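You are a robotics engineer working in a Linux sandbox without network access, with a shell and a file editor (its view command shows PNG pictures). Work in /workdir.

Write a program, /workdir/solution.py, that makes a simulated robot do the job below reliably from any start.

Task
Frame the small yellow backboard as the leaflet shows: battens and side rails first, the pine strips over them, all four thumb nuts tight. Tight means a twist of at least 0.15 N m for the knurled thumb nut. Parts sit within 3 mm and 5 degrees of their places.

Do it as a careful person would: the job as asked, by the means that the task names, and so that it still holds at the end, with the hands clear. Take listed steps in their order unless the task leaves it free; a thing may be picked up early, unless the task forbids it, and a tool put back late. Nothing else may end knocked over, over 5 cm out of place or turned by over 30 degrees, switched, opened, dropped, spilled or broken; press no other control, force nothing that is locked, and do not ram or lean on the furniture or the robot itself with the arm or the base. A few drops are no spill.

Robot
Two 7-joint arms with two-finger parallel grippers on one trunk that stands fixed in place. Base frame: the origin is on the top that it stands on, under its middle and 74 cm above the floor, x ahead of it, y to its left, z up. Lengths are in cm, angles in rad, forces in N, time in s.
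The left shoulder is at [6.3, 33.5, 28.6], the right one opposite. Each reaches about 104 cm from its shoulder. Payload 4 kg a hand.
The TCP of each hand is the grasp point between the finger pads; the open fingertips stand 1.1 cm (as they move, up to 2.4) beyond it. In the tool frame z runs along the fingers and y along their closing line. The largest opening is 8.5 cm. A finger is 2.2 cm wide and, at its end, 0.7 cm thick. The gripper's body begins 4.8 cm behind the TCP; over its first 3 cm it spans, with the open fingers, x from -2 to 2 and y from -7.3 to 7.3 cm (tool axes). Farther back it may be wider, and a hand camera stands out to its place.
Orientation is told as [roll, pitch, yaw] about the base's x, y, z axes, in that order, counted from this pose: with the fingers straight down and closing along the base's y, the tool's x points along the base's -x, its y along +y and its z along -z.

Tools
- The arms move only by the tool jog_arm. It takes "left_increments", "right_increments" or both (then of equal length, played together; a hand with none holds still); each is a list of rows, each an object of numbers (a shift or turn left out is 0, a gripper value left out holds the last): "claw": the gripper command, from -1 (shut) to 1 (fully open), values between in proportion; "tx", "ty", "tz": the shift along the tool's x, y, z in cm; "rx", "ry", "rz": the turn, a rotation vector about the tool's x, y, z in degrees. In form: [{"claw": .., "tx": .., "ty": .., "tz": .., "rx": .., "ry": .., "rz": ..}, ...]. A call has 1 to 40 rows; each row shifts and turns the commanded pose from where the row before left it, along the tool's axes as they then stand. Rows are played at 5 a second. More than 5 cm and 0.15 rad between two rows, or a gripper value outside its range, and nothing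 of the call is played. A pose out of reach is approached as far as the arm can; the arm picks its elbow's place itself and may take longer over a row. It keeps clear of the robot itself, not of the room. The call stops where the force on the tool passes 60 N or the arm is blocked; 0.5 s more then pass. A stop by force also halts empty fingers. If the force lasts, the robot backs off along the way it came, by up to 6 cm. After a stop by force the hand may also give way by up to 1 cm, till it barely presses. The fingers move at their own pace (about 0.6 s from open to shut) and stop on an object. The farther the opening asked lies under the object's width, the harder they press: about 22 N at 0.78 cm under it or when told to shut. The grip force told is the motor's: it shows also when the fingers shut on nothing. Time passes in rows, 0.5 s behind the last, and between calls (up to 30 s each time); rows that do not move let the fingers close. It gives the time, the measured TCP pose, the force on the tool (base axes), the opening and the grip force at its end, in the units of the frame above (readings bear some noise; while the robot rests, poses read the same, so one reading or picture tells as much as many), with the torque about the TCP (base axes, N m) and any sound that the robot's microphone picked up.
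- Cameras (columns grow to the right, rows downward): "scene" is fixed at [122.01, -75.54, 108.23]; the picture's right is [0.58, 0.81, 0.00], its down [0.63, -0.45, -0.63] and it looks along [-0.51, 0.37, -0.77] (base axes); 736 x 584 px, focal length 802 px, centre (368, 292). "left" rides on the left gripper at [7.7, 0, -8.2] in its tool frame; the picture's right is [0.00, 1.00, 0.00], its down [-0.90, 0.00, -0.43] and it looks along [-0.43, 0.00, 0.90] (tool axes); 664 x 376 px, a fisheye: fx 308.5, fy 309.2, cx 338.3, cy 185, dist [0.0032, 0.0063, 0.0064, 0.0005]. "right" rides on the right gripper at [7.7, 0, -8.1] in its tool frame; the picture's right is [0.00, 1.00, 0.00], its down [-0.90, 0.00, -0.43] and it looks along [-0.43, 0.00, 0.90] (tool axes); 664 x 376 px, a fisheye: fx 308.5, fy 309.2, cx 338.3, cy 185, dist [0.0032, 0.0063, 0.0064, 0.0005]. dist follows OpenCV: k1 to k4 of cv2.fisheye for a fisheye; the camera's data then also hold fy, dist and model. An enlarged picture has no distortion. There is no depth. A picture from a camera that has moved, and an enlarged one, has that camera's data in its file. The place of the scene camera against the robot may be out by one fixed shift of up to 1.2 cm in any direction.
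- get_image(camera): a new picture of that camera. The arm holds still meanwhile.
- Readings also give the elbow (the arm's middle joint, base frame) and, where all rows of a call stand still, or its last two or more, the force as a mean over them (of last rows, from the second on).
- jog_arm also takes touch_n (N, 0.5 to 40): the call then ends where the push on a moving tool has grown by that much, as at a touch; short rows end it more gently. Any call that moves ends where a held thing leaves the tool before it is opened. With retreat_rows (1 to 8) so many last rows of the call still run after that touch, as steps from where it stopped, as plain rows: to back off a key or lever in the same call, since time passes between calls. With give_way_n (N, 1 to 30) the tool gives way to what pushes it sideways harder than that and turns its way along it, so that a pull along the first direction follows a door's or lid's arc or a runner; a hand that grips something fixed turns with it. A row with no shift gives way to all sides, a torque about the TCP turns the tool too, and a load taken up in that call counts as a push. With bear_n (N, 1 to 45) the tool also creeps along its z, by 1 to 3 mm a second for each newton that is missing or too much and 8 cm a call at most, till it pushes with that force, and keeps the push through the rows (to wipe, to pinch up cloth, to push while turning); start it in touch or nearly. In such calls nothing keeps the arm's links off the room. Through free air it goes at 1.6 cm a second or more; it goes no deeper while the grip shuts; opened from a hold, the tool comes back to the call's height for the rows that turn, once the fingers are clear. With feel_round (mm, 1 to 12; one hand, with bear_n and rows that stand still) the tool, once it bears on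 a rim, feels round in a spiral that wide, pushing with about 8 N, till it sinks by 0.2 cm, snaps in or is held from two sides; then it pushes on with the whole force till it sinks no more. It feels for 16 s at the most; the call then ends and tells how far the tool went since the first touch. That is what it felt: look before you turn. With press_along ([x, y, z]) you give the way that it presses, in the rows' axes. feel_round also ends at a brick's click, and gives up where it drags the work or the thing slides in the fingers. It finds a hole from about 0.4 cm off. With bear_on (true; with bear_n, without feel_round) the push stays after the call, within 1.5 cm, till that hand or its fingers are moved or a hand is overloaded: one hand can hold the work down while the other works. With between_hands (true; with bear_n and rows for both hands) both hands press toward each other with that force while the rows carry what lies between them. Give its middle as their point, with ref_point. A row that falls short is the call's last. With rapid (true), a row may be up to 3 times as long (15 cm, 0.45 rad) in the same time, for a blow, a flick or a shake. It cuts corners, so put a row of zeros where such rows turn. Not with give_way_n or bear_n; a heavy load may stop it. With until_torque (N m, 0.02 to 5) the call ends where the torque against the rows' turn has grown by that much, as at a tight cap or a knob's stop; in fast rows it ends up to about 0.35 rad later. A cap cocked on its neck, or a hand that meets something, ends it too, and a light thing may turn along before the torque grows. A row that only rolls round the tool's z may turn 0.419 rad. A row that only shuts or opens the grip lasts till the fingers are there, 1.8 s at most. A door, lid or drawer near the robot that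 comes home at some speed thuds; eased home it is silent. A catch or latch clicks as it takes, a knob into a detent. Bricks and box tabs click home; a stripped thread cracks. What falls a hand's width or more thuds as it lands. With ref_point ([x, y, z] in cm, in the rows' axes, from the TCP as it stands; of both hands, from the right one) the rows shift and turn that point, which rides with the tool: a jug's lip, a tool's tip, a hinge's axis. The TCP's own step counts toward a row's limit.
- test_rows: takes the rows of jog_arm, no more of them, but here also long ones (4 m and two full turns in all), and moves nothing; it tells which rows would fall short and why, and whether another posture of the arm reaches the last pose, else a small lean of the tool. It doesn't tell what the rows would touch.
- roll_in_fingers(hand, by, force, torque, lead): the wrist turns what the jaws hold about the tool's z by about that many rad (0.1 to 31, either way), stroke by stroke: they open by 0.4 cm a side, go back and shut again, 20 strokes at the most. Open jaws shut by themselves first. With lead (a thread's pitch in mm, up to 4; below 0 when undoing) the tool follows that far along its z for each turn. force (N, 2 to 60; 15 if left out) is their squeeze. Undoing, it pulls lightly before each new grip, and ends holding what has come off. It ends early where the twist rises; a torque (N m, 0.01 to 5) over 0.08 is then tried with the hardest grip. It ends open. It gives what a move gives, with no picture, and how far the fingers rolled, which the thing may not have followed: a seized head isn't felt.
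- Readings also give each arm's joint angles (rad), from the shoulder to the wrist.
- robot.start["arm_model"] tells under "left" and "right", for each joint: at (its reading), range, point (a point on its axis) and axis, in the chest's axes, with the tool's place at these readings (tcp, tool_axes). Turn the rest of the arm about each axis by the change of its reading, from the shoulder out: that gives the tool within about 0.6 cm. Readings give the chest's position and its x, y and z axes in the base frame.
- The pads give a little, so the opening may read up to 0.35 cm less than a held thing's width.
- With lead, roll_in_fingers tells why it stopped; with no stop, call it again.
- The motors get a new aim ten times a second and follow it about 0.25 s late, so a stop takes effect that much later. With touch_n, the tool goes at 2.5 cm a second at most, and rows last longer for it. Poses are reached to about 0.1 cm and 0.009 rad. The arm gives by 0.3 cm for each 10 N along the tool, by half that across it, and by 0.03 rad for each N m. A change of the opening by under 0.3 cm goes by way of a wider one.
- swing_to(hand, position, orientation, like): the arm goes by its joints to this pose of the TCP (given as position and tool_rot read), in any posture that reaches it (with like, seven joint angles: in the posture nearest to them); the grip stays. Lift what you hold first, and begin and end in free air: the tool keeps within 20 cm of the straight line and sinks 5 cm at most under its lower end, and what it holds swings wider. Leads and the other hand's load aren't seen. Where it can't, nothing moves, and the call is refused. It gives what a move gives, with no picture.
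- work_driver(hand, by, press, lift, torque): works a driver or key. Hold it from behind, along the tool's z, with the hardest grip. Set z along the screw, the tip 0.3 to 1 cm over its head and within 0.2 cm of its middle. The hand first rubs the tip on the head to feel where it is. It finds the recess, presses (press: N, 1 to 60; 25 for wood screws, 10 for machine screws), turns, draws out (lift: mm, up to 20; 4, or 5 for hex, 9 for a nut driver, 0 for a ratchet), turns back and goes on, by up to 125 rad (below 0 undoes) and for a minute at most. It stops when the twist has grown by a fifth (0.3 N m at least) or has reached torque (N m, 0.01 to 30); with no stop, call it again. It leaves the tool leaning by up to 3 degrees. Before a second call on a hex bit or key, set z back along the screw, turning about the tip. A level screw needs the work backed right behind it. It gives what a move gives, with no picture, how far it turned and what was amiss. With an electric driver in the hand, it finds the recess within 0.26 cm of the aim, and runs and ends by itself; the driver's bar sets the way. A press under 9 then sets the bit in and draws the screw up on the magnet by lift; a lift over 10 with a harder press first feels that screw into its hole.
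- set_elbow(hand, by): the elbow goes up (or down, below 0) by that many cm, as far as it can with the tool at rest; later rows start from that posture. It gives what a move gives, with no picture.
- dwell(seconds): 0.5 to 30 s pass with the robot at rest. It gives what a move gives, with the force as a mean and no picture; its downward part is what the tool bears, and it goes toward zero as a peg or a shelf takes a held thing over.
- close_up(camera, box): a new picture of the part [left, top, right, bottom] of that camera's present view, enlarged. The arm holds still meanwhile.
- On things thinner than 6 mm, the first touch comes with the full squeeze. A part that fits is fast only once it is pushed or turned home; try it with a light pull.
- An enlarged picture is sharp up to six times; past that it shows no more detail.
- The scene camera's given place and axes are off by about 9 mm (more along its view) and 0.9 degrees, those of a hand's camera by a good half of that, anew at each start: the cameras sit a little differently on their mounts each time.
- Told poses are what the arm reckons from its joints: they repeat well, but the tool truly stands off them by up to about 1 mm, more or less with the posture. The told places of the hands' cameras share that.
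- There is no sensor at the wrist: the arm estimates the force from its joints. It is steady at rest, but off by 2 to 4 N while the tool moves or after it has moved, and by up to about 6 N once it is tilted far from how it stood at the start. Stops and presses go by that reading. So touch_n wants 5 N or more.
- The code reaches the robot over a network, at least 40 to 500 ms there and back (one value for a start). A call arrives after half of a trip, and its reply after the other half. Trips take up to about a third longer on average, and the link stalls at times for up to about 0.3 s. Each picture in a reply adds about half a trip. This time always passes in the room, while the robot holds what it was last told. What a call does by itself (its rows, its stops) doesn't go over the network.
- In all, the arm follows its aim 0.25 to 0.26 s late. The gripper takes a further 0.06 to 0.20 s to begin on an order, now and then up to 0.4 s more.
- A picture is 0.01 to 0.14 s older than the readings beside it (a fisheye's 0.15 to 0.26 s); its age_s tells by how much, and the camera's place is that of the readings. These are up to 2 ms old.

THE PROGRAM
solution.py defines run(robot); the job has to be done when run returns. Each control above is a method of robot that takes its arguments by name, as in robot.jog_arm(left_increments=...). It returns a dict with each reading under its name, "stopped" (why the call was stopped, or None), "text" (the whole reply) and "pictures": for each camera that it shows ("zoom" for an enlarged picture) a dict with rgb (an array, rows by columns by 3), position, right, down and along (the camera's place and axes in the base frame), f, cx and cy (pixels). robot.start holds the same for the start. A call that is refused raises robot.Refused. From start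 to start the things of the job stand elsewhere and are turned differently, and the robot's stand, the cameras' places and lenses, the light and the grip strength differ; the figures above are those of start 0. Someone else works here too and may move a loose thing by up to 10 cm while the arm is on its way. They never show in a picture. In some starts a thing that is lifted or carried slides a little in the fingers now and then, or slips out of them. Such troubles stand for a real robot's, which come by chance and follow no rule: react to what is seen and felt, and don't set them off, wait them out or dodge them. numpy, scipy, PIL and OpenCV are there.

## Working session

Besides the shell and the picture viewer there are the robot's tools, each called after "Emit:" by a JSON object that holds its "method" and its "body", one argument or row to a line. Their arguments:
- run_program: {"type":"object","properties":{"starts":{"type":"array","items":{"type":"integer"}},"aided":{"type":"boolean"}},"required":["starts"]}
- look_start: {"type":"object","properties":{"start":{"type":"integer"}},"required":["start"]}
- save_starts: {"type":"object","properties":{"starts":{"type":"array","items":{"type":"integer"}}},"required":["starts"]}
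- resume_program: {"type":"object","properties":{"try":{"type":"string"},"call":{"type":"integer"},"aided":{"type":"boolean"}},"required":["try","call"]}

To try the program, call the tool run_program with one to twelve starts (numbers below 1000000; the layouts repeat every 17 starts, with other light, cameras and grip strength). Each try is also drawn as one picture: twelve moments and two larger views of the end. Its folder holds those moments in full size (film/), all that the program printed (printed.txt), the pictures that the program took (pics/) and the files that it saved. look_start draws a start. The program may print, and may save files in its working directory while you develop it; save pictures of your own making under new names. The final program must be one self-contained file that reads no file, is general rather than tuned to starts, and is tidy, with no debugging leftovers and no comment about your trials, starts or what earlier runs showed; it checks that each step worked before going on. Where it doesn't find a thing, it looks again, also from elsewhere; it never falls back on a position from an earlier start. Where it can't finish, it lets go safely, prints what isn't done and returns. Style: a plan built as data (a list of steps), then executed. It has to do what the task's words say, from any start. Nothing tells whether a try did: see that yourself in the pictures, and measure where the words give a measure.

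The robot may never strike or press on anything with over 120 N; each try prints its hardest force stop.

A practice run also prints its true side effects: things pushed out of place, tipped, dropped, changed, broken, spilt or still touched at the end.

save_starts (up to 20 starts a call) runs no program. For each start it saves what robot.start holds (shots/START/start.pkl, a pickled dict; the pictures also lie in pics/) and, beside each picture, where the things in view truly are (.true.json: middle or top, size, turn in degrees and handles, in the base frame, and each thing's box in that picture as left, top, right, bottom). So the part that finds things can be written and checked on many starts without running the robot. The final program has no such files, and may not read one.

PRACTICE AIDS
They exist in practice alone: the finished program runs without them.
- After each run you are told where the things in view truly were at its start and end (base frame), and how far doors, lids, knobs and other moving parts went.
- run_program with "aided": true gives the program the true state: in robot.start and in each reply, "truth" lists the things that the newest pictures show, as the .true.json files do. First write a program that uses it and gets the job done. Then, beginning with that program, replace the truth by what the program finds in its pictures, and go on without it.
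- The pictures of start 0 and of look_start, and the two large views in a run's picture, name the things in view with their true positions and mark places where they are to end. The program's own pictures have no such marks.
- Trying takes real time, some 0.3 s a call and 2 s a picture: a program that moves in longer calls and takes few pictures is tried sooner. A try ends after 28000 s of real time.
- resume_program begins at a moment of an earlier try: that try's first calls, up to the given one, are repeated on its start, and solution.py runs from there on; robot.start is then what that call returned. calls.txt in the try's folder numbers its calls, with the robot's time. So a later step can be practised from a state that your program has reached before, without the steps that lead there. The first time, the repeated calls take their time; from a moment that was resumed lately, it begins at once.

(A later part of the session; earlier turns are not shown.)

View /workdir/dev/m0.png

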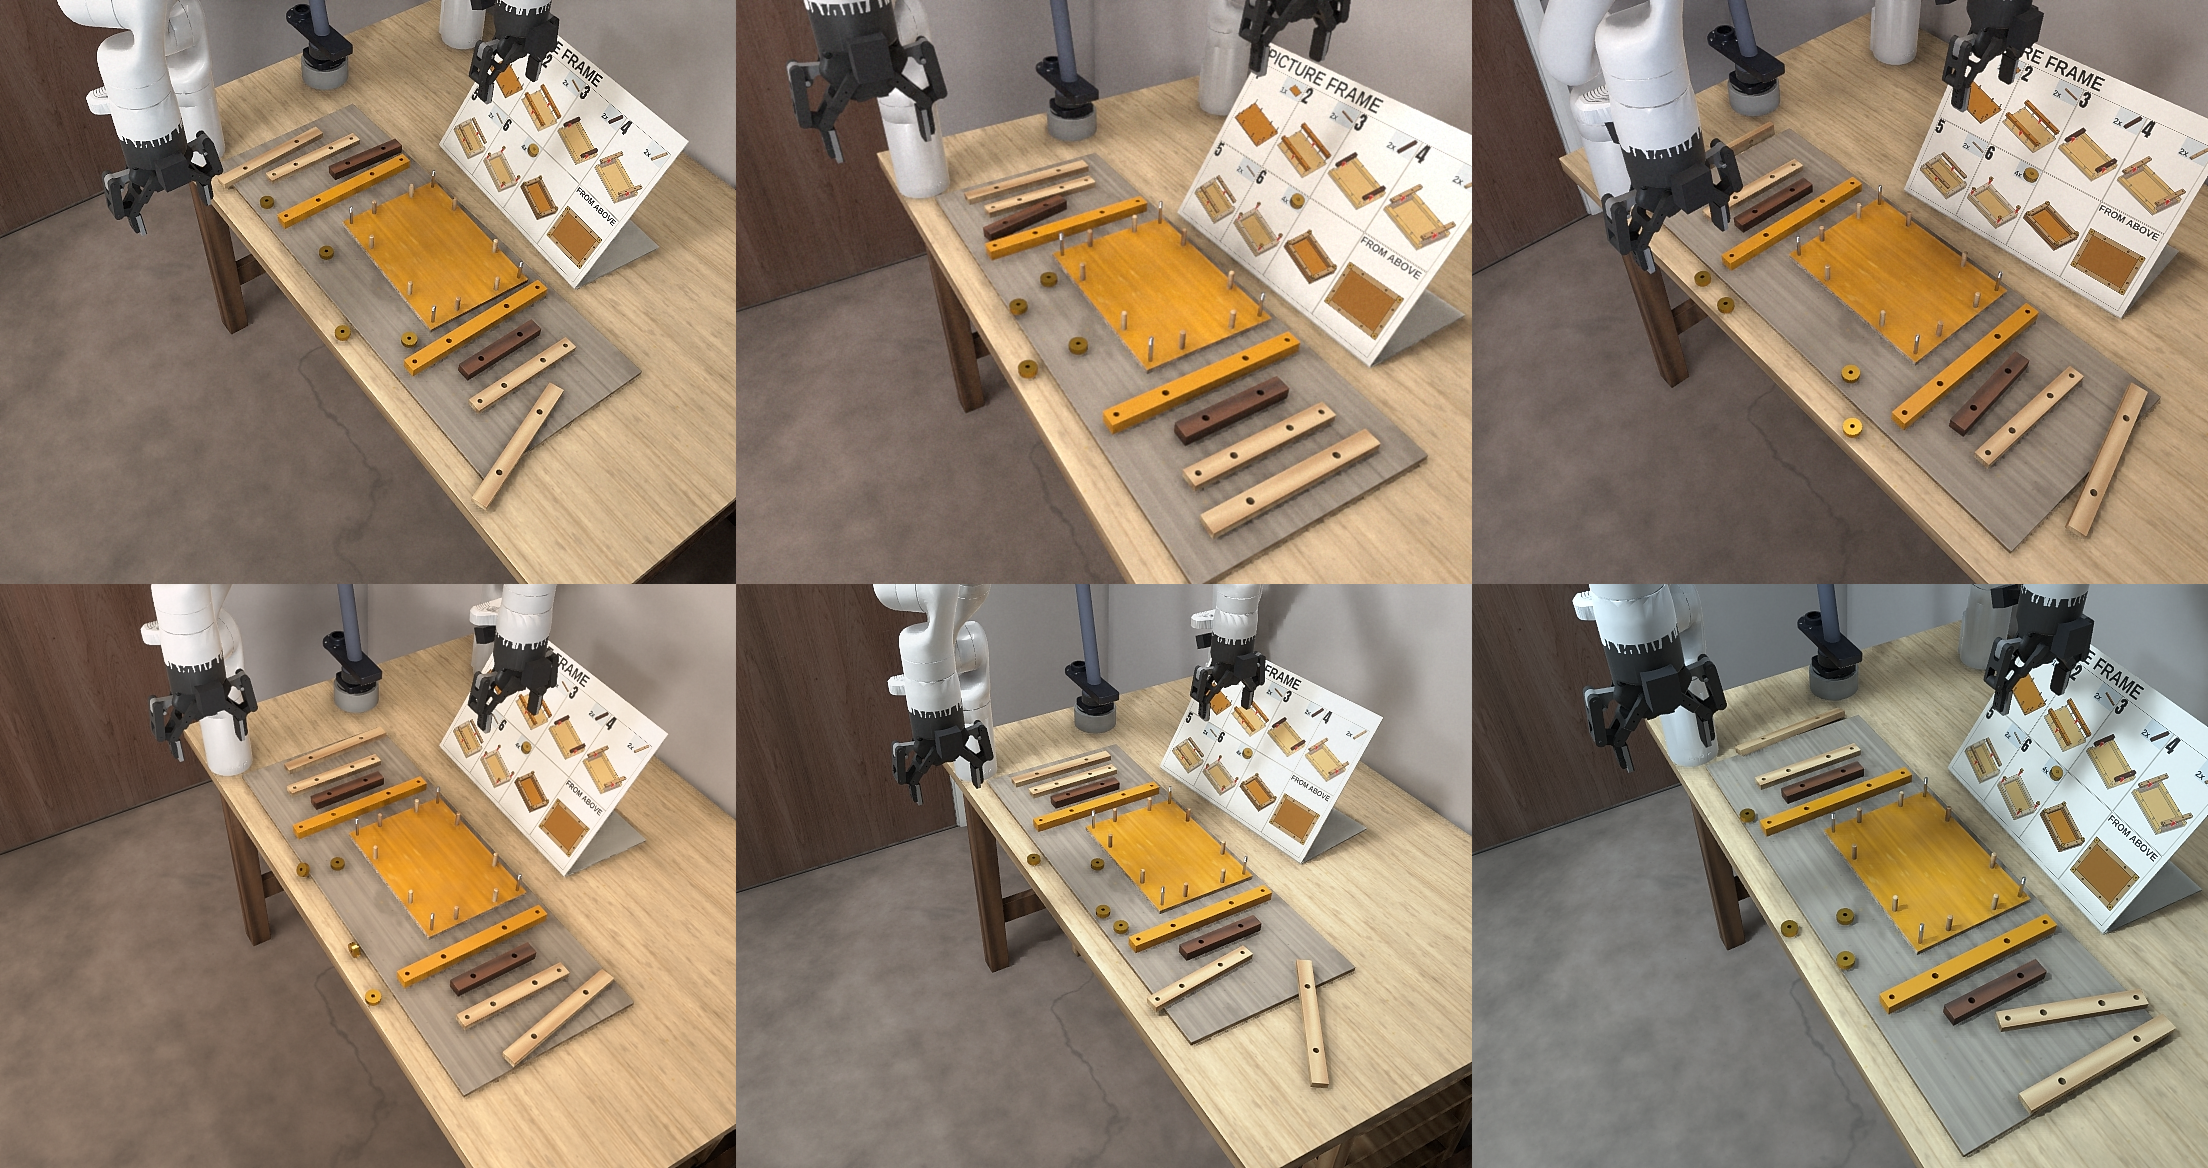

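View /workdir/dev/m1.png

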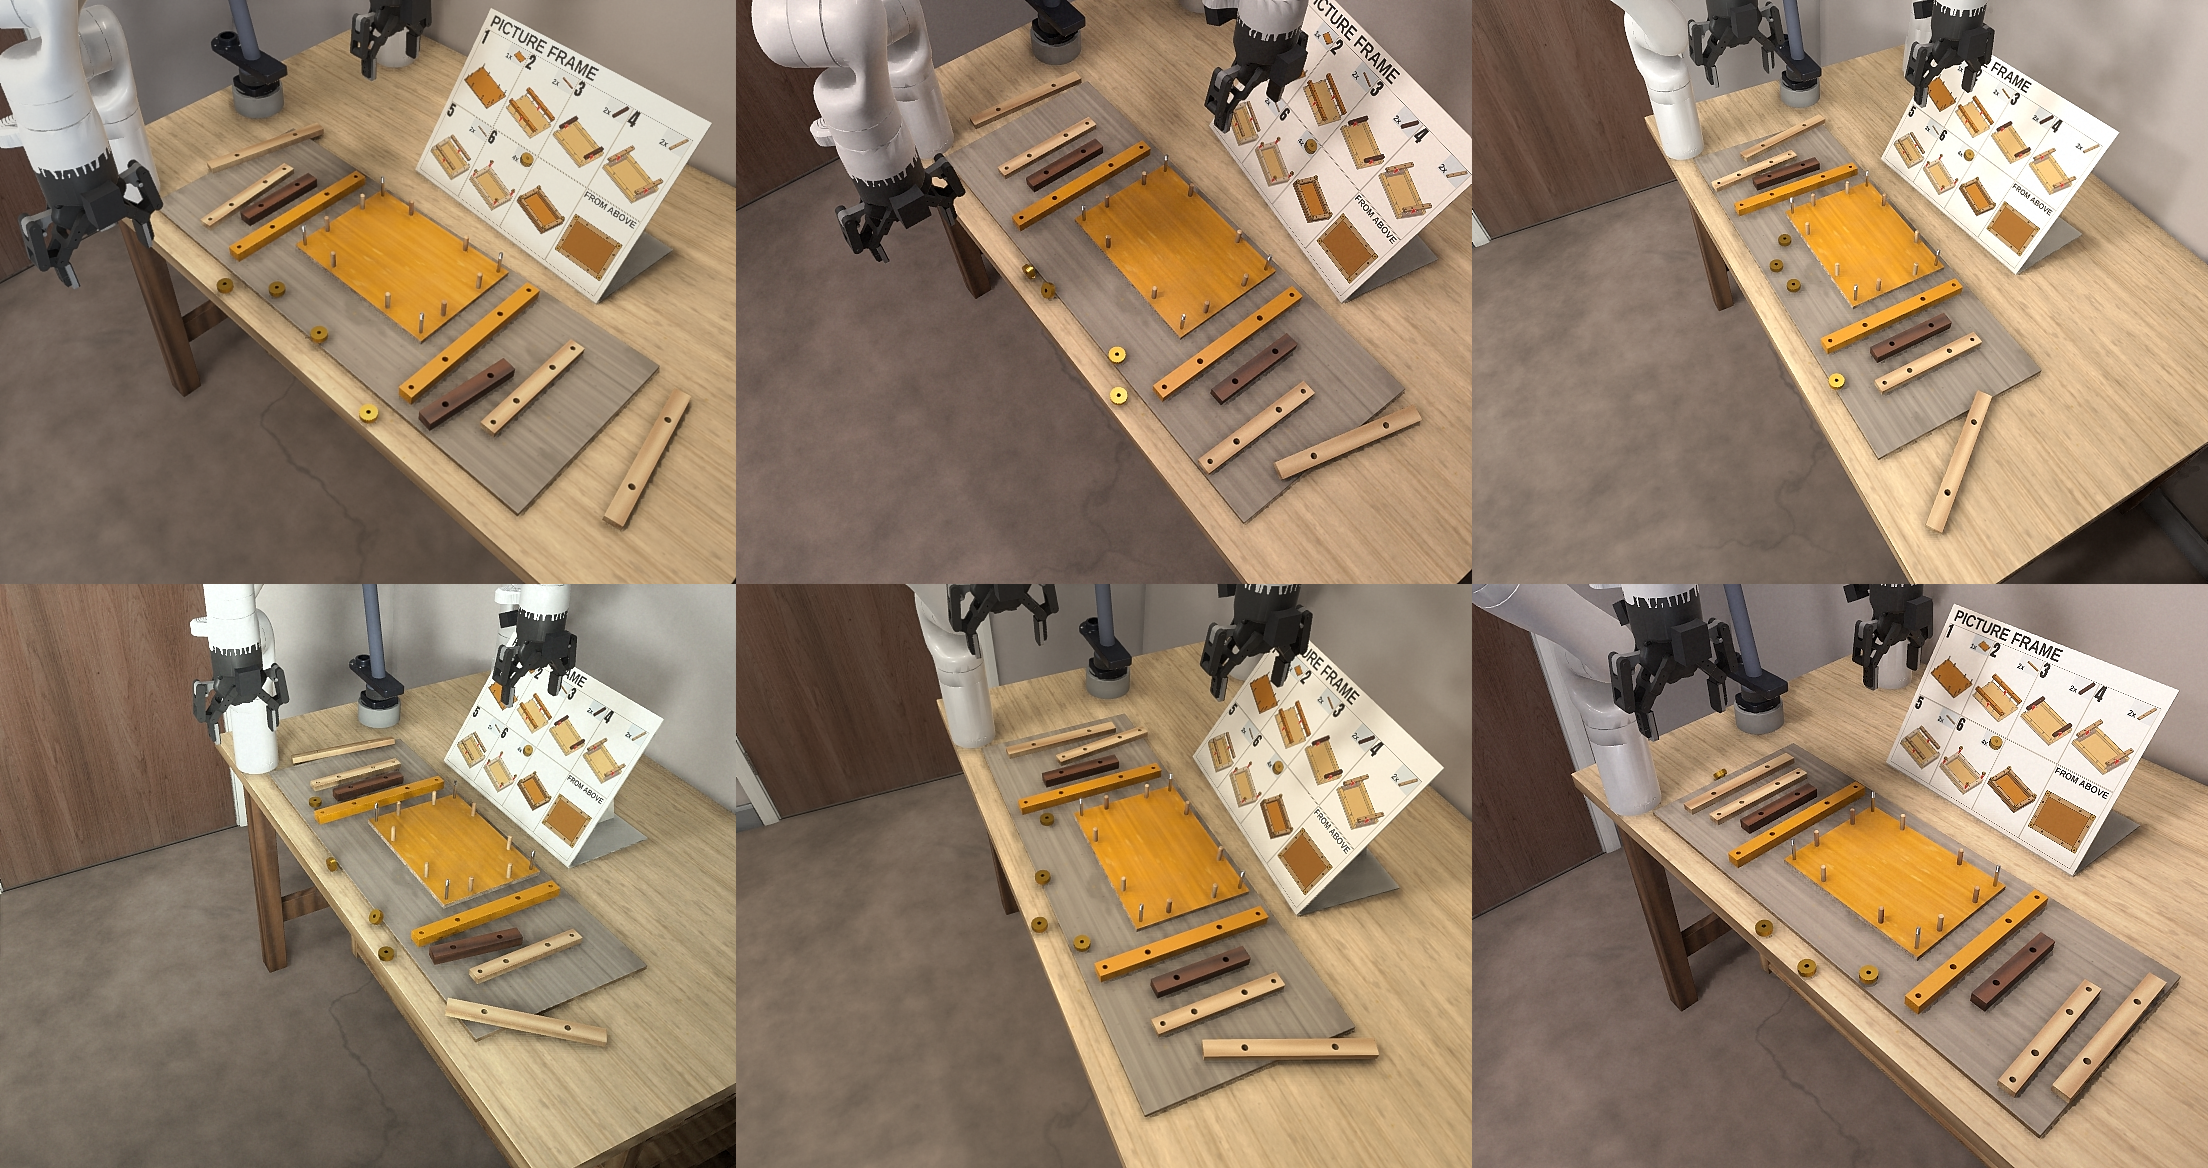

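View /workdir/dev/m2.png

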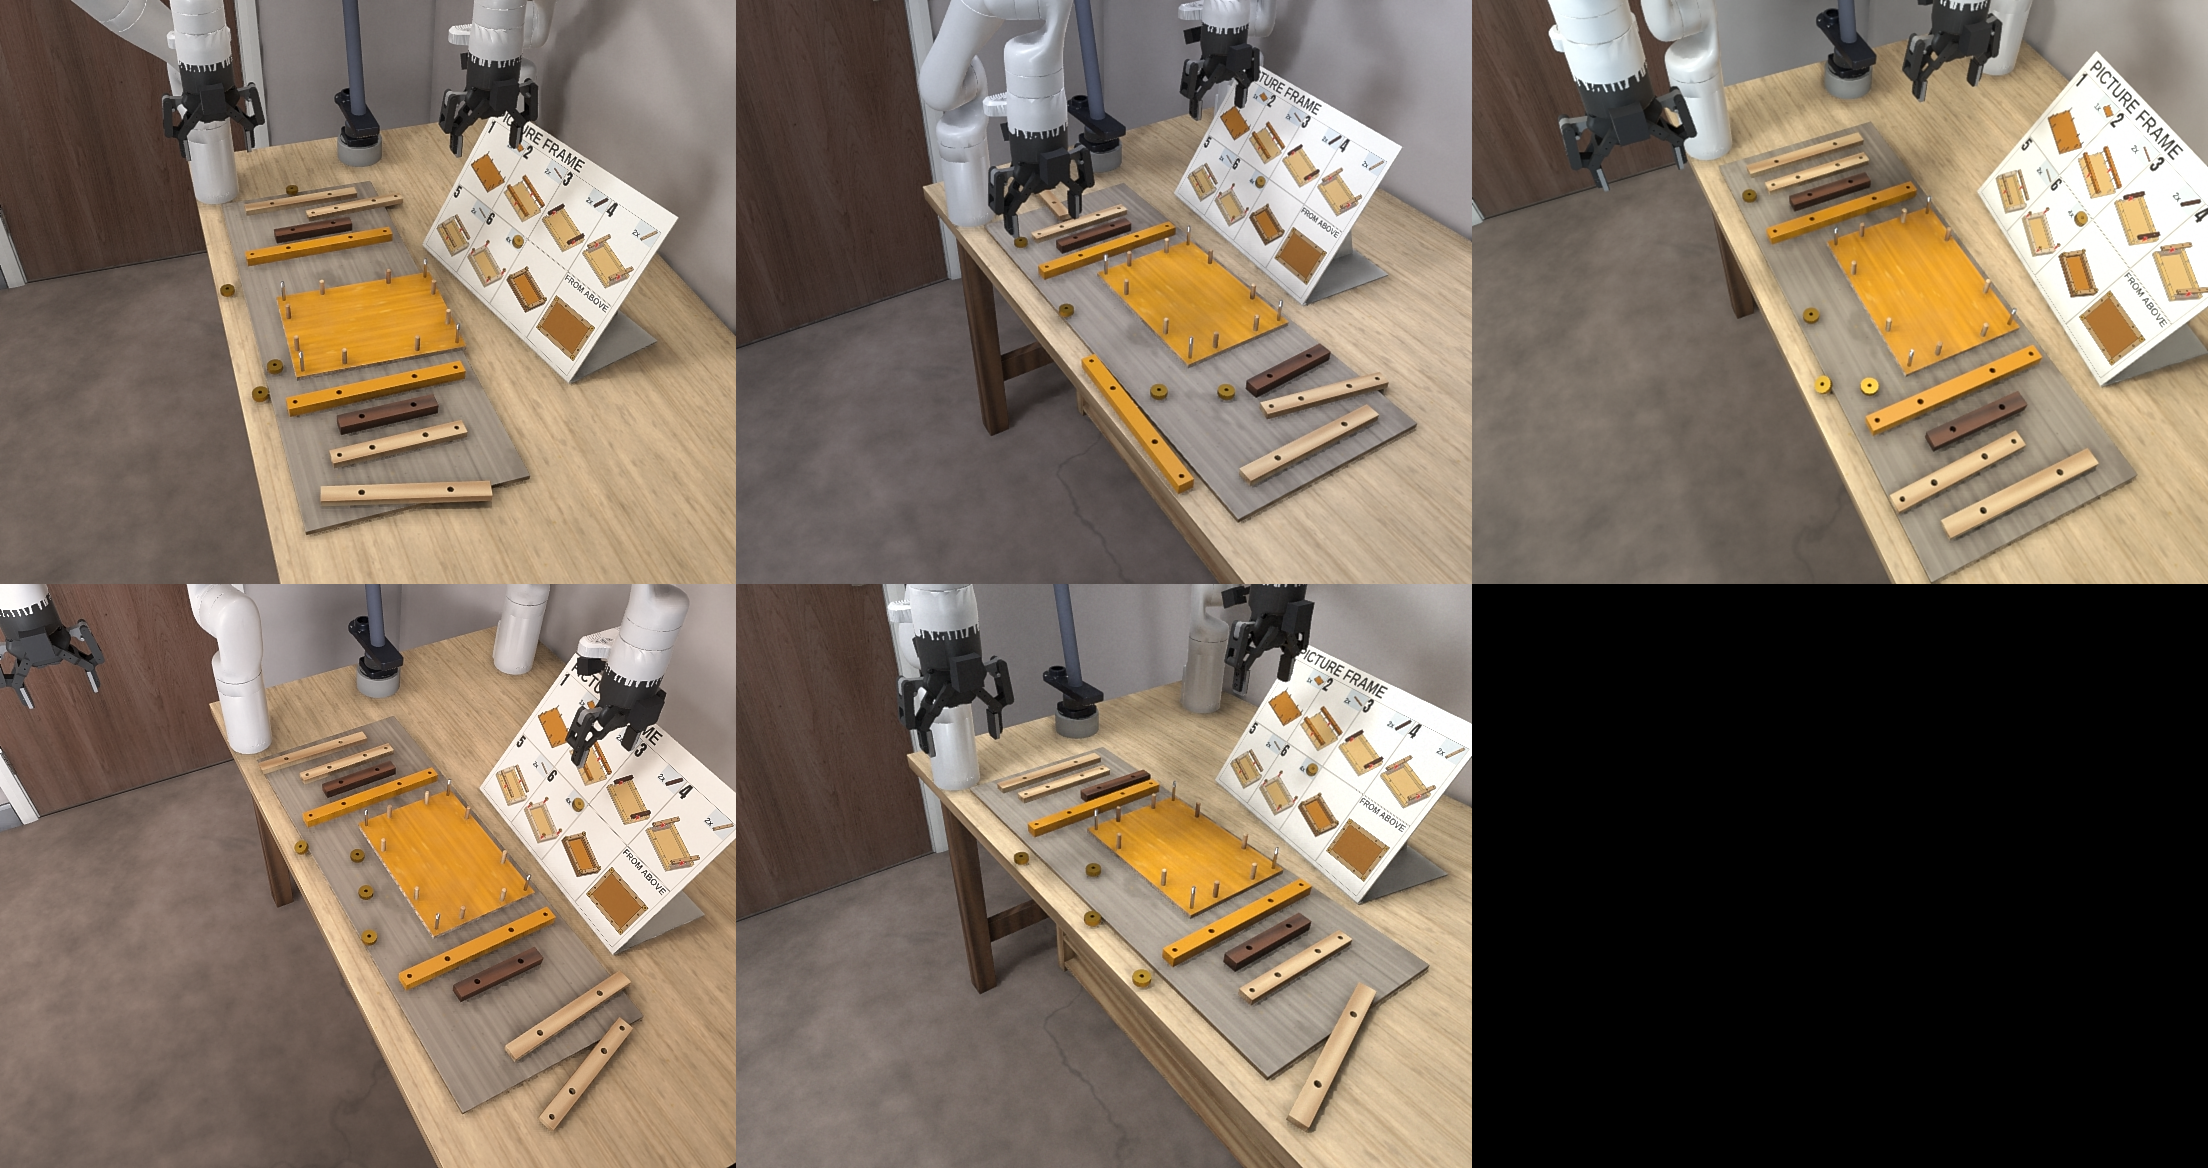

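```bash
cd /workdir; python3 -c "
import json,pickle
for s in range(17):
    t=json.load(open(f'shots/{s}/pics/000_scene.true.json'))['things']
    d=pickle.load(open(f'shots/{s}/start.pkl','rb'))
    print('==',s,d['left_position'],d['right_position'],d['pictures']['scene']['position'], d['chest position'])
    print('; '.join(f\"{x['name'].split()[0][:5]}{x['name'].split()[-1][:4]} {x['centre'][0]},{x['centre'][1]},{x['foot_top_z'][0]} {x['yaw']:.0f}\"+(f\" T{x['tilt']}\" if x['tilt'] else '')+(str(x['size']) if x['name'].split()[-1] in ('backboard','board') else '') for x in t))
"
```

```text
== 0 [54.32, -1.18, 32.08] [49.15, -54.17, 32.14] [122.01 -75.54 108.23] [-0.01, 0.02, 28.58]
smallback 53.8,-12.8,0.9 -3[28.0, 20.0, 5.0]; yellobatt 33.0,-17.0,0.9 90; yellobatt 71.0,-17.0,0.9 90; brownrail 28.2,-9.1,0.9 86; brownrail 76.5,-17.0,0.9 90; shortstri 22.0,-17.0,0.9 90; shortstri 82.0,-17.0,0.9 90; longstri 17.0,-23.4,0.9 -86; longstri 90.5,-25.4,0.9 -71; knurlnut 43.7,-28.3,0.9 144; knurlnut 27.2,-30.5,0.9 174; knurlnut 66.7,-27.6,0.9 20; knurlnut 58.9,-35.2,0.0 -44; pictuleaf 53.7,13.7,0.0 -5; frameboar 52.0,-17.0,0.0 0[80.0, 32.0, 0.9]
== 1 [54.26, 3.84, 32.77] [47.66, -45.05, 31.32] [116.07 -56.7   66.26] [-0.01, 0.01, 28.58]
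smallback 52.0,-12.5,0.9 0[28.0, 20.0, 5.0]; yellobatt 33.0,-17.0,0.9 90; yellobatt 71.0,-17.0,0.9 90; brownrail 27.3,-22.1,0.9 -79; brownrail 76.5,-17.0,0.9 90; shortstri 22.0,-17.0,0.9 90; shortstri 82.0,-17.0,0.9 90; longstri 16.5,-17.0,0.9 90; longstri 87.5,-17.0,0.9 90; knurlnut 43.4,-25.6,0.9 73; knurlnut 46.8,-31.9,0.9 -175; knurlnut 57.6,-35.3,0.0 59; knurlnut 57.8,-28.1,0.9 79; pictuleaf 57.0,12.2,0.0 3; frameboar 52.0,-17.0,0.0 0[80.0, 32.0, 0.9]
== 2 [54.32, -1.21, 31.08] [51.02, -45.71, 30.62] [102.6  -70.37  86.92] [0.0, 0.01, 28.58]
smallback 52.0,-12.5,0.9 0[28.0, 20.0, 5.0]; yellobatt 33.0,-17.0,0.9 90; yellobatt 71.0,-17.0,0.9 90; brownrail 27.5,-17.0,0.9 90; brownrail 76.2,-18.5,0.9 95; shortstri 22.0,-17.0,0.9 90; shortstri 82.0,-17.0,0.9 90; longstri 10.4,-15.2,0.0 -89 T90; longstri 92.4,-14.3,0.0 -74 T11; knurlnut 39.1,-35.7,0.0 124; knurlnut 32.4,-35.2,0.0 -121; knurlnut 67.3,-35.7,0.0 120; knurlnut 61.3,-30.5,0.9 83; pictuleaf 58.5,14.6,0.0 5; frameboar 52.0,-17.0,0.0 0[80.0, 32.0, 0.9]
== 3 [54.29, -2.35, 31.47] [42.18, -46.47, 35.33] [131.28 -70.51 107.15] [0.01, -0.02, 28.58]
smallback 52.0,-12.5,0.9 0[28.0, 20.0, 5.0]; yellobatt 33.0,-17.0,0.9 90; yellobatt 71.0,-17.0,0.9 90; brownrail 27.5,-17.0,0.9 90; brownrail 76.5,-17.0,0.9 90; shortstri 22.0,-17.0,0.9 90; shortstri 82.0,-17.0,0.9 90; longstri 15.1,-13.0,0.9 92; longstri 88.5,-13.1,0.9 -79; knurlnut 41.6,-33.6,-0.6 -163 T51; knurlnut 43.8,-27.9,0.9 119; knurlnut 71.1,-36.1,0.0 -172; knurlnut 61.8,-34.3,-0.5 0 T90; pictuleaf 44.5,16.3,0.0 -1; frameboar 52.0,-17.0,0.0 0[80.0, 32.0, 0.9]
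== 4 [45.93, 2.8, 24.96] [51.45, -52.63, 28.43] [151.53 -80.18  96.53] [-0.01, -0.01, 28.57]
smallback 52.0,-12.5,0.9 0[28.0, 20.0, 5.0]; yellobatt 33.0,-17.0,0.9 90; yellobatt 71.0,-17.0,0.9 90; brownrail 27.5,-17.0,0.9 90; brownrail 76.5,-17.0,0.9 90; shortstri 22.0,-17.0,0.9 90; shortstri 82.3,-24.8,0.9 96; longstri 16.5,-17.0,0.9 90; longstri 97.2,-14.8,0.0 147 T3; knurlnut 41.4,-35.3,0.0 -152; knurlnut 49.4,-25.9,0.9 -110; knurlnut 61.3,-31.2,0.9 38; knurlnut 66.2,-30.4,0.9 -166; pictuleaf 44.1,15.4,0.0 8; frameboar 52.0,-17.0,0.0 0[80.0, 32.0, 0.9]
== 5 [54.38, 0.2, 29.22] [45.96, -45.98, 32.47] [113.06 -58.37  81.56] [-0.03, 0.01, 28.58]
smallback 52.0,-12.5,0.9 0[28.0, 20.0, 5.0]; yellobatt 33.0,-17.0,0.9 90; yellobatt 71.0,-17.0,0.9 90; brownrail 27.5,-17.0,0.9 90; brownrail 76.5,-17.0,0.9 90; shortstri 22.0,-17.0,0.9 90; shortstri 83.5,-9.9,0.9 71; longstri 10.7,-14.9,0.0 -84 T15; longstri 90.8,-11.9,0.9 -91; knurlnut 52.9,-36.0,0.0 -16; knurlnut 28.7,-31.9,0.9 -52; knurlnut 55.5,-28.2,0.9 0; knurlnut 62.3,-31.9,0.9 -62; pictuleaf 55.0,13.8,0.0 -3; frameboar 52.0,-17.0,0.0 0[80.0, 32.0, 0.9]
== 6 [37.64, -0.68, 25.6] [46.51, -54.41, 26.88] [108.8  -74.09  85.22] [-0.0, 0.01, 28.57]
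smallback 52.0,-12.5,0.9 0[28.0, 20.0, 5.0]; yellobatt 33.0,-17.0,0.9 90; yellobatt 71.0,-17.0,0.9 90; brownrail 27.5,-17.0,0.9 90; brownrail 76.6,-24.6,0.9 -98; shortstri 22.8,-20.1,0.9 96; shortstri 82.0,-17.0,0.9 90; longstri 14.0,-9.1,0.9 -102; longstri 98.5,-14.4,0.0 100; knurlnut 43.6,-30.8,0.9 104; knurlnut 36.7,-35.7,0.0 128; knurlnut 69.1,-36.0,0.0 5; knurlnut 54.8,-32.1,0.9 161; pictuleaf 58.9,14.4,0.0 -6; frameboar 52.0,-17.0,0.0 0[80.0, 32.0, 0.9]
== 7 [54.15, -3.88, 29.13] [43.49, -49.02, 26.59] [ 96.44 -57.37  96.68] [-0.0, 0.0, 28.58]
smallback 52.0,-12.5,0.9 0[28.0, 20.0, 5.0]; yellobatt 33.0,-17.0,0.9 90; yellobatt 71.0,-17.0,0.9 90; brownrail 27.5,-17.0,0.9 90; brownrail 76.5,-17.0,0.9 90; shortstri 22.0,-17.0,0.9 90; shortstri 83.3,-22.7,0.9 89; longstri 8.8,-13.1,0.0 85; longstri 92.5,-13.8,0.0 76 T12; knurlnut 46.6,-33.7,-0.6 -173 T53; knurlnut 41.8,-34.2,-0.5 -175 T90; knurlnut 67.6,-35.5,0.0 -90; knurlnut 62.5,-32.0,0.9 -55; pictuleaf 57.4,15.7,0.0 -11; frameboar 52.0,-17.0,0.0 0[80.0, 32.0, 0.9]
== 8 [54.35, 0.23, 31.46] [36.79, -27.64, 33.38] [119.53 -56.98  84.77] [-0.0, -0.01, 28.61]
smallback 52.0,-12.5,0.9 0[28.0, 20.0, 5.0]; yellobatt 33.0,-17.0,0.9 90; yellobatt 71.0,-17.0,0.9 90; brownrail 27.5,-17.0,0.9 90; brownrail 76.5,-17.0,0.9 90; shortstri 23.0,-22.4,0.9 -85; shortstri 82.0,-17.0,0.9 90; longstri 15.2,-11.7,0.9 102; longstri 97.8,-22.2,0.0 125 T4; knurlnut 45.3,-26.0,0.9 34; knurlnut 50.6,-30.3,0.9 37; knurlnut 56.5,-29.6,0.9 109; knurlnut 77.9,-32.4,0.9 6; pictuleaf 51.3,16.5,0.0 6; frameboar 52.0,-17.0,0.0 0[80.0, 32.0, 0.9]
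== 9 [54.34, -0.61, 30.49] [42.02, -46.42, 29.26] [150.97 -79.96  92.27] [-0.01, -0.01, 28.6]
smallback 52.0,-12.5,0.9 0[28.0, 20.0, 5.0]; yellobatt 33.0,-17.0,0.9 90; yellobatt 71.0,-17.0,0.9 90; brownrail 27.5,-17.0,0.9 90; brownrail 76.8,-23.1,0.9 -100; shortstri 22.0,-17.0,0.9 90; shortstri 82.0,-17.0,0.9 90; longstri 11.3,-14.9,0.0 -100 T14; longstri 93.0,-25.2,0.0 51 T6; knurlnut 46.7,-34.2,-0.5 -176 T90; knurlnut 27.7,-29.0,0.9 -117; knurlnut 70.9,-36.2,0.0 175; knurlnut 62.9,-33.7,-0.4 101 T47; pictuleaf 44.9,13.1,0.0 1; frameboar 52.0,-17.0,0.0 0[80.0, 32.0, 0.9]
== 10 [54.32, -1.83, 32.48] [34.98, -29.83, 34.64] [116.8  -48.2   80.51] [0.01, 0.0, 28.59]
smallback 52.0,-12.5,0.9 0[28.0, 20.0, 5.0]; yellobatt 33.0,-17.0,0.9 90; yellobatt 71.0,-17.0,0.9 90; brownrail 27.5,-17.0,0.9 90; brownrail 76.5,-17.0,0.9 90; shortstri 21.4,-10.0,0.9 97; shortstri 82.0,-17.0,0.9 90; longstri 16.5,-17.0,0.9 90; longstri 91.5,-11.7,0.9 68; knurlnut 37.7,-27.4,0.9 120; knurlnut 50.4,-32.5,0.9 131; knurlnut 65.2,-31.2,0.9 -27; knurlnut 58.8,-35.9,0.0 157; pictuleaf 52.1,13.8,0.0 -5; frameboar 52.0,-17.0,0.0 0[80.0, 32.0, 0.9]
== 11 [37.58, -1.07, 24.83] [39.04, -37.78, 32.54] [101.43 -70.99  72.07] [0.0, -0.01, 28.61]
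smallback 52.1,-14.8,0.9 -179[28.0, 20.0, 5.0]; yellobatt 33.0,-17.0,0.9 90; yellobatt 71.0,-17.0,0.9 90; brownrail 27.5,-17.0,0.9 90; brownrail 76.5,-17.0,0.9 90; shortstri 22.0,-17.0,0.9 90; shortstri 85.6,-21.6,0.9 93; longstri 16.5,-17.0,0.9 90; longstri 90.5,-16.1,0.9 -89; knurlnut 11.3,-18.0,-0.2 180 T45; knurlnut 46.9,-35.8,0.0 70; knurlnut 56.6,-36.2,0.0 90; knurlnut 63.7,-31.4,0.9 -3; pictuleaf 50.5,16.3,0.0 -2; frameboar 52.0,-17.0,0.0 0[80.0, 32.0, 0.9]
== 12 [54.13, 5.14, 31.3] [42.57, -33.82, 30.77] [150.86 -41.22  91.  ] [-0.01, 0.0, 28.59]
smallback 55.7,-14.1,0.9 -92[28.0, 20.0, 5.0]; yellobatt 33.0,-17.0,0.9 90; yellobatt 71.0,-17.0,0.9 90; brownrail 27.5,-17.0,0.9 90; brownrail 76.5,-17.0,0.9 90; shortstri 21.6,-7.0,0.9 93; shortstri 82.0,-17.0,0.9 90; longstri 16.5,-17.0,0.9 90; longstri 90.4,-18.7,0.9 76; knurlnut 12.1,-18.0,0.9 92; knurlnut 39.8,-35.6,0.0 179; knurlnut 66.2,-34.4,0.0 166; knurlnut 61.9,-31.2,0.9 -179; pictuleaf 54.5,16.7,0.0 14; frameboar 52.0,-17.0,0.0 0[80.0, 32.0, 0.9]
== 13 [37.57, 2.05, 27.07] [53.29, -39.23, 26.66] [138.27 -78.09  85.28] [0.0, -0.01, 28.58]
smallback 52.0,-12.5,0.9 0[28.0, 20.0, 5.0]; yellobatt 33.0,-17.0,0.9 90; yellobatt 70.4,-35.2,0.0 178; brownrail 27.5,-17.0,0.9 90; brownrail 74.8,-10.1,0.9 93; shortstri 22.0,-17.0,0.9 90; shortstri 81.4,-8.9,0.9 -102; longstri 7.6,-17.7,0.0 175 T3; longstri 87.5,-17.0,0.9 90; knurlnut 22.2,-29.8,0.9 -110; knurlnut 44.5,-32.1,0.9 -5; knurlnut 68.5,-29.5,0.9 -87; knurlnut 73.6,-21.0,0.9 74; pictuleaf 42.2,14.3,0.0 -3; frameboar 52.0,-17.0,0.0 0[80.0, 32.0, 0.9]
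== 14 [37.5, -2.51, 25.56] [41.27, -48.77, 29.46] [104.47 -51.96  84.96] [0.01, 0.0, 28.58]
smallback 53.5,-13.1,0.9 0[28.0, 20.0, 5.0]; yellobatt 34.5,-17.5,0.9 90; yellobatt 72.5,-17.7,0.9 90; brownrail 29.0,-17.5,0.9 90; brownrail 78.0,-17.7,0.9 90; shortstri 23.5,-17.5,0.9 90; shortstri 83.1,-23.6,0.9 -88; longstri 18.0,-17.5,0.9 90; longstri 89.0,-17.7,0.9 90; knurlnut 24.0,-31.1,0.9 167; knurlnut 52.2,-31.5,0.9 23; knurlnut 63.6,-34.5,-0.4 -64 T26; knurlnut 67.0,-28.8,0.9 109; pictuleaf 60.9,14.6,0.0 -7; frameboar 53.5,-17.6,0.0 0[80.0, 32.0, 0.9]
== 15 [61.37, 8.16, 25.29] [22.01, -62.95, 31.97] [114.42 -56.41  89.54] [0.0, -0.0, 28.57]
smallback 52.9,-12.5,0.9 2[28.0, 20.0, 5.0]; yellobatt 34.0,-17.6,0.9 92; yellobatt 72.0,-16.5,0.9 92; brownrail 28.5,-17.7,0.9 92; brownrail 77.5,-16.3,0.9 92; shortstri 23.0,-17.9,0.9 92; shortstri 95.9,-13.1,0.0 -70 T7; longstri 17.1,-22.8,0.9 90; longstri 87.7,-10.2,0.9 97; knurlnut 46.3,-26.2,0.9 1; knurlnut 39.6,-34.4,-0.4 74 T24; knurlnut 54.3,-28.3,0.9 176; knurlnut 62.8,-31.6,0.9 -82; pictuleaf 60.8,12.7,0.0 0; frameboar 53.0,-17.0,0.0 2[80.0, 32.0, 0.9]
== 16 [54.33, -1.53, 29.62] [43.22, -45.43, 27.48] [117.95 -75.05  65.84] [-0.01, 0.01, 28.57]
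smallback 52.0,-12.5,0.9 0[28.0, 20.0, 5.0]; yellobatt 33.0,-17.0,0.9 90; yellobatt 71.0,-17.0,0.9 90; brownrail 28.8,-9.5,0.9 -91; brownrail 76.5,-17.0,0.9 90; shortstri 22.0,-17.0,0.9 90; shortstri 82.0,-17.0,0.9 90; longstri 16.5,-17.0,0.9 90; longstri 94.1,-23.8,0.0 110 T7; knurlnut 38.0,-35.8,0.0 153; knurlnut 48.5,-28.2,0.9 0; knurlnut 71.2,-35.7,0.0 126; knurlnut 57.4,-34.4,0.0 -17; pictuleaf 58.7,15.4,0.0 -11; frameboar 52.0,-17.0,0.0 0[80.0, 32.0, 0.9]
```

```bash
cd /workdir; cat > solution.py <<'EOF'
import numpy as np, pickle
def run(robot):
    print([m for m in dir(robot) if not m.startswith('_')])
    for box in ([410,5,720,305],[420,30,600,180],[540,70,720,230],[410,120,580,260],[510,170,660,310],[290,170,520,350],[370,280,470,360],[400,320,720,540]):
        r=robot.close_up(camera='scene',box=box)
        print(r['text'])
        print({k:({a:(b if a!='rgb' else b.shape) for a,b in p.items()}) for k,p in r['pictures'].items()})
    print(robot.start.get('truth'))
EOF
```

```text
(no output)
```

Emit:
{"method": "run_program", "body": {
  "starts": [6],
  "aided": true
}}

```text
start 6: the program ran to its end; ended at 4 s after 8 calls; force stops 0; side effects: none; picture: runs/002_start6/film.png
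truly, at the start (base frame, cm): small yellow backboard middle [52.0, -12.5, 3.4], turned 0.0 degrees; yellow frame batten middle [33.0, -17.0, 1.8], turned 90.0 degrees; yellow frame batten middle [71.0, -17.0, 1.8], turned 90.0 degrees; brown side rail middle [27.5, -17.0, 1.8], turned 90.0 degrees; brown side rail middle [76.6, -24.6, 1.8], turned -98.0 degrees; short pine cover strip middle [22.8, -20.1, 1.5], turned 96.0 degrees; short pine cover strip middle [82.0, -17.0, 1.5], turned 90.0 degrees; long pine cover strip middle [14.0, -9.1, 1.5], turned -102.0 degrees; long pine cover strip middle [98.5, -14.4, 0.6], turned 100.0 degrees; knurled thumb nut middle [43.6, -30.8, 1.5], turned 104.0 degrees; knurled thumb nut middle [36.7, -35.7, 0.6], turned 128.0 degrees; knurled thumb nut middle [69.1, -36.0, 0.6], turned 5.0 degrees; knurled thumb nut middle [54.8, -32.1, 1.5], turned 161.0 degrees; picture frame leaflet middle [58.9, 14.4, 13.3], turned -6.0 degrees; frame work board middle [52.0, -17.0, 0.5], turned 0.0 degrees
truly, at the end (base frame, cm): small yellow backboard middle [52.0, -12.5, 3.4], turned 0.0 degrees; yellow frame batten middle [33.0, -17.0, 1.8], turned 90.0 degrees; yellow frame batten middle [71.0, -17.0, 1.8], turned 90.0 degrees; brown side rail middle [27.5, -17.0, 1.8], turned 90.0 degrees; brown side rail middle [76.6, -24.6, 1.8], turned -98.0 degrees; short pine cover strip middle [22.8, -20.1, 1.5], turned 96.0 degrees; short pine cover strip middle [82.0, -17.0, 1.5], turned 90.0 degrees; long pine cover strip middle [14.0, -9.1, 1.5], turned -102.0 degrees; long pine cover strip middle [98.5, -14.4, 0.6], turned 100.0 degrees; knurled thumb nut middle [43.6, -30.8, 1.5], turned 104.0 degrees; knurled thumb nut middle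 [36.7, -35.7, 0.6], turned 128.0 degrees; knurled thumb nut middle [69.1, -36.0, 0.6], turned 5.0 degrees; knurled thumb nut middle [54.8, -32.1, 1.5], turned 161.0 degrees; picture frame leaflet middle [58.9, 14.4, 13.3], turned -6.0 degrees; frame work board middle [52.0, -17.0, 0.5], turned 0.0 degrees
.4816,  0.4784, -0.7343]), 'f': 5424.9, 'cx': -11.6, 'cy': 87.6, 'age_s': 0.087, 'rgb': (584, 736, 3)}}
2.30 times; it has an f, cx and cy of its own
{'zoom': {'position': array([108.8 , -74.09,  85.22]), 'right': array([0.7047, 0.7095, 0.    ]), 'down': array([ 0.521 , -0.5175, -0.6788]), 'along': array([-0.4816,  0.4784, -0.7343]), 'f': 1709.2, 'cx': -73.6, 'cy': -25.4, 'age_s': 0.103, 'rgb': (584, 736, 3)}}
[{'name': 'small yellow backboard', 'centre': [52.0, -12.5, 3.4], 'size': [28.0, 20.0, 5.0], 'yaw': 0.0, 'tilt': 0, 'foot_top_z': [0.9, 5.9]}, {'name': 'yellow frame batten', 'centre': [33.0, -17.0, 1.8], 'size': [28.0, 2.4, 1.8], 'yaw': 90.0, 'tilt': 0, 'foot_top_z': [0.9, 2.7]}, {'name': 'yellow frame batten', 'centre': [71.0, -17.0, 1.8], 'size': [28.0, 2.4, 1.8], 'yaw': 90.0, 'tilt': 0, 'foot_top_z': [0.9, 2.7]}, {'name': 'brown side rail', 'centre': [27.5, -17.0, 1.8], 'size': [15.1, 2.4, 1.8], 'yaw': 90.0, 'tilt': 0, 'foot_top_z': [0.9, 2.7]}, {'name': 'brown side rail', 'centre': [76.6, -24.6, 1.8], 'size': [15.1, 2.4, 1.8], 'yaw': -98.0, 'tilt': 0, 'foot_top_z': [0.9, 2.7]}, {'name': 'short pine cover strip', 'centre': [22.8, -20.1, 1.5], 'size': [20.0, 2.4, 1.2], 'yaw': 96.0, 'tilt': 0, 'foot_top_z': [0.9, 2.1]}, {'name': 'short pine cover strip', 'centre': [82.0, -17.0, 1.5], 'size': [20.0, 2.4, 1.2], 'yaw': 90.0, 'tilt': 0, 'foot_top_z': [0.9, 2.1]}, {'name': 'long pine cover strip', 'centre': [14.0, -9.1, 1.5], 'size': [23.1, 2.4, 1.2], 'yaw': -102.0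, 'tilt': 0, 'foot_top_z': [0.9, 2.1]}, {'name': 'long pine cover strip', 'centre': [98.5, -14.4, 0.6], 'size': [23.1, 2.4, 1.2], 'yaw': 100.0, 'tilt': 0, 'foot_top_z': [0.0, 1.2]}, {'name': 'knurled thumb nut', 'centre': [43.6, -30.8, 1.5], 'size': [2.5, 2.5, 1.2], 'yaw': 104.0, 'tilt': 0, 'foot_top_z': [0.9, 2.1]}, {'name': 'knurled thumb nut', 'centre': [36.7, -35.7, 0.6], 'size': [2.5, 2.5, 1.2], 'yaw': 128.0, 'tilt': 0, 'foot_top_z': [0.0, 1.2]}, {'name': 'knurled thumb nut', 'centre': [69.1, -36.0, 0.6], 'size': [2.5, 2.5, 1.2], 'yaw': 5.0, 'tilt': 0, 'foot_top_z': [0.0, 1.2]}, {'name': 'knurled thumb nut', 'centre': [54.8, -32.1, 1.5], 'size': [2.5, 2.5, 1.2], 'yaw': 161.0, 'tilt': 0, 'foot_top_z': [0.9, 2.1]}, {'name': 'picture frame leaflet', 'centre': [58.9, 14.4, 13.3], 'size': [42.0, 19.3, 26.5], 'yaw': -6.0, 'tilt': 0, 'foot_top_z': [0.0, 26.5]}, {'name': 'frame work board', 'centre': [52.0, -17.0, 0.5], 'size': [80.0, 32.0, 0.9], 'yaw': 0.0, 'tilt': 0, 'foot_top_z': [0.0, 0.9]}]
```

```bash
cd /workdir; ls -R runs | head -50; head -3 runs/002_start6/printed.txt; python3 -c "
from PIL import Image
import glob
f=sorted(glob.glob('runs/002_start6/pics/*zoom*.png'));print(f)
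for g,ids in enumerate([(1,2,3,4),(5,6,7,0)]):
    W=Image.new('RGB',(736*2,584*2))
    for i,k in enumerate(ids): W.paste(Image.open(f[k]),((i%2)*736,(i//2)*584))
    W.save(f'dev/m{g}.png')
"
```

```text
runs:
002_start6

runs/002_start6:
calls.txt
film
film.png
pics
printed.txt
solution.py

runs/002_start6/film:
00_0s.png
01_0s.png
02_0s.png
03_0s.png
04_0s.png
05_0s.png
06_4s.png
07_4s.png
08_4s.png
09_4s.png
10_4s.png
11_4s.png

runs/002_start6/pics:
000_left.json
000_left.png
000_right.json
000_right.png
000_scene.json
000_scene.png
001_zoom.json
001_zoom.png
002_zoom.json
002_zoom.png
003_zoom.json
003_zoom.png
004_zoom.json
004_zoom.png
005_zoom.json
005_zoom.png
006_zoom.json
006_zoom.png
007_zoom.json
007_zoom.png
008_zoom.json
008_zoom.png
['Refused', 'start']
1.95 times; it has an f, cx and cy of its own
{'zoom': {'position': array([108.8 , -74.09,  85.22]), 'right': array([0.7047, 0.7095, 0.    ]), 'down': array([ 0.521 , -0.5175, -0.6788]), 'along': array([-0.4816,  0.4784, -0.7343]), 'f': 1446.7, 'cx': 19.6, 'cy': 558.7, 'age_s': 0.088, 'rgb': (584, 736, 3)}}
['runs/002_start6/pics/001_zoom.png', 'runs/002_start6/pics/002_zoom.png', 'runs/002_start6/pics/003_zoom.png', 'runs/002_start6/pics/004_zoom.png', 'runs/002_start6/pics/005_zoom.png', 'runs/002_start6/pics/006_zoom.png', 'runs/002_start6/pics/007_zoom.png', 'runs/002_start6/pics/008_zoom.png']
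```

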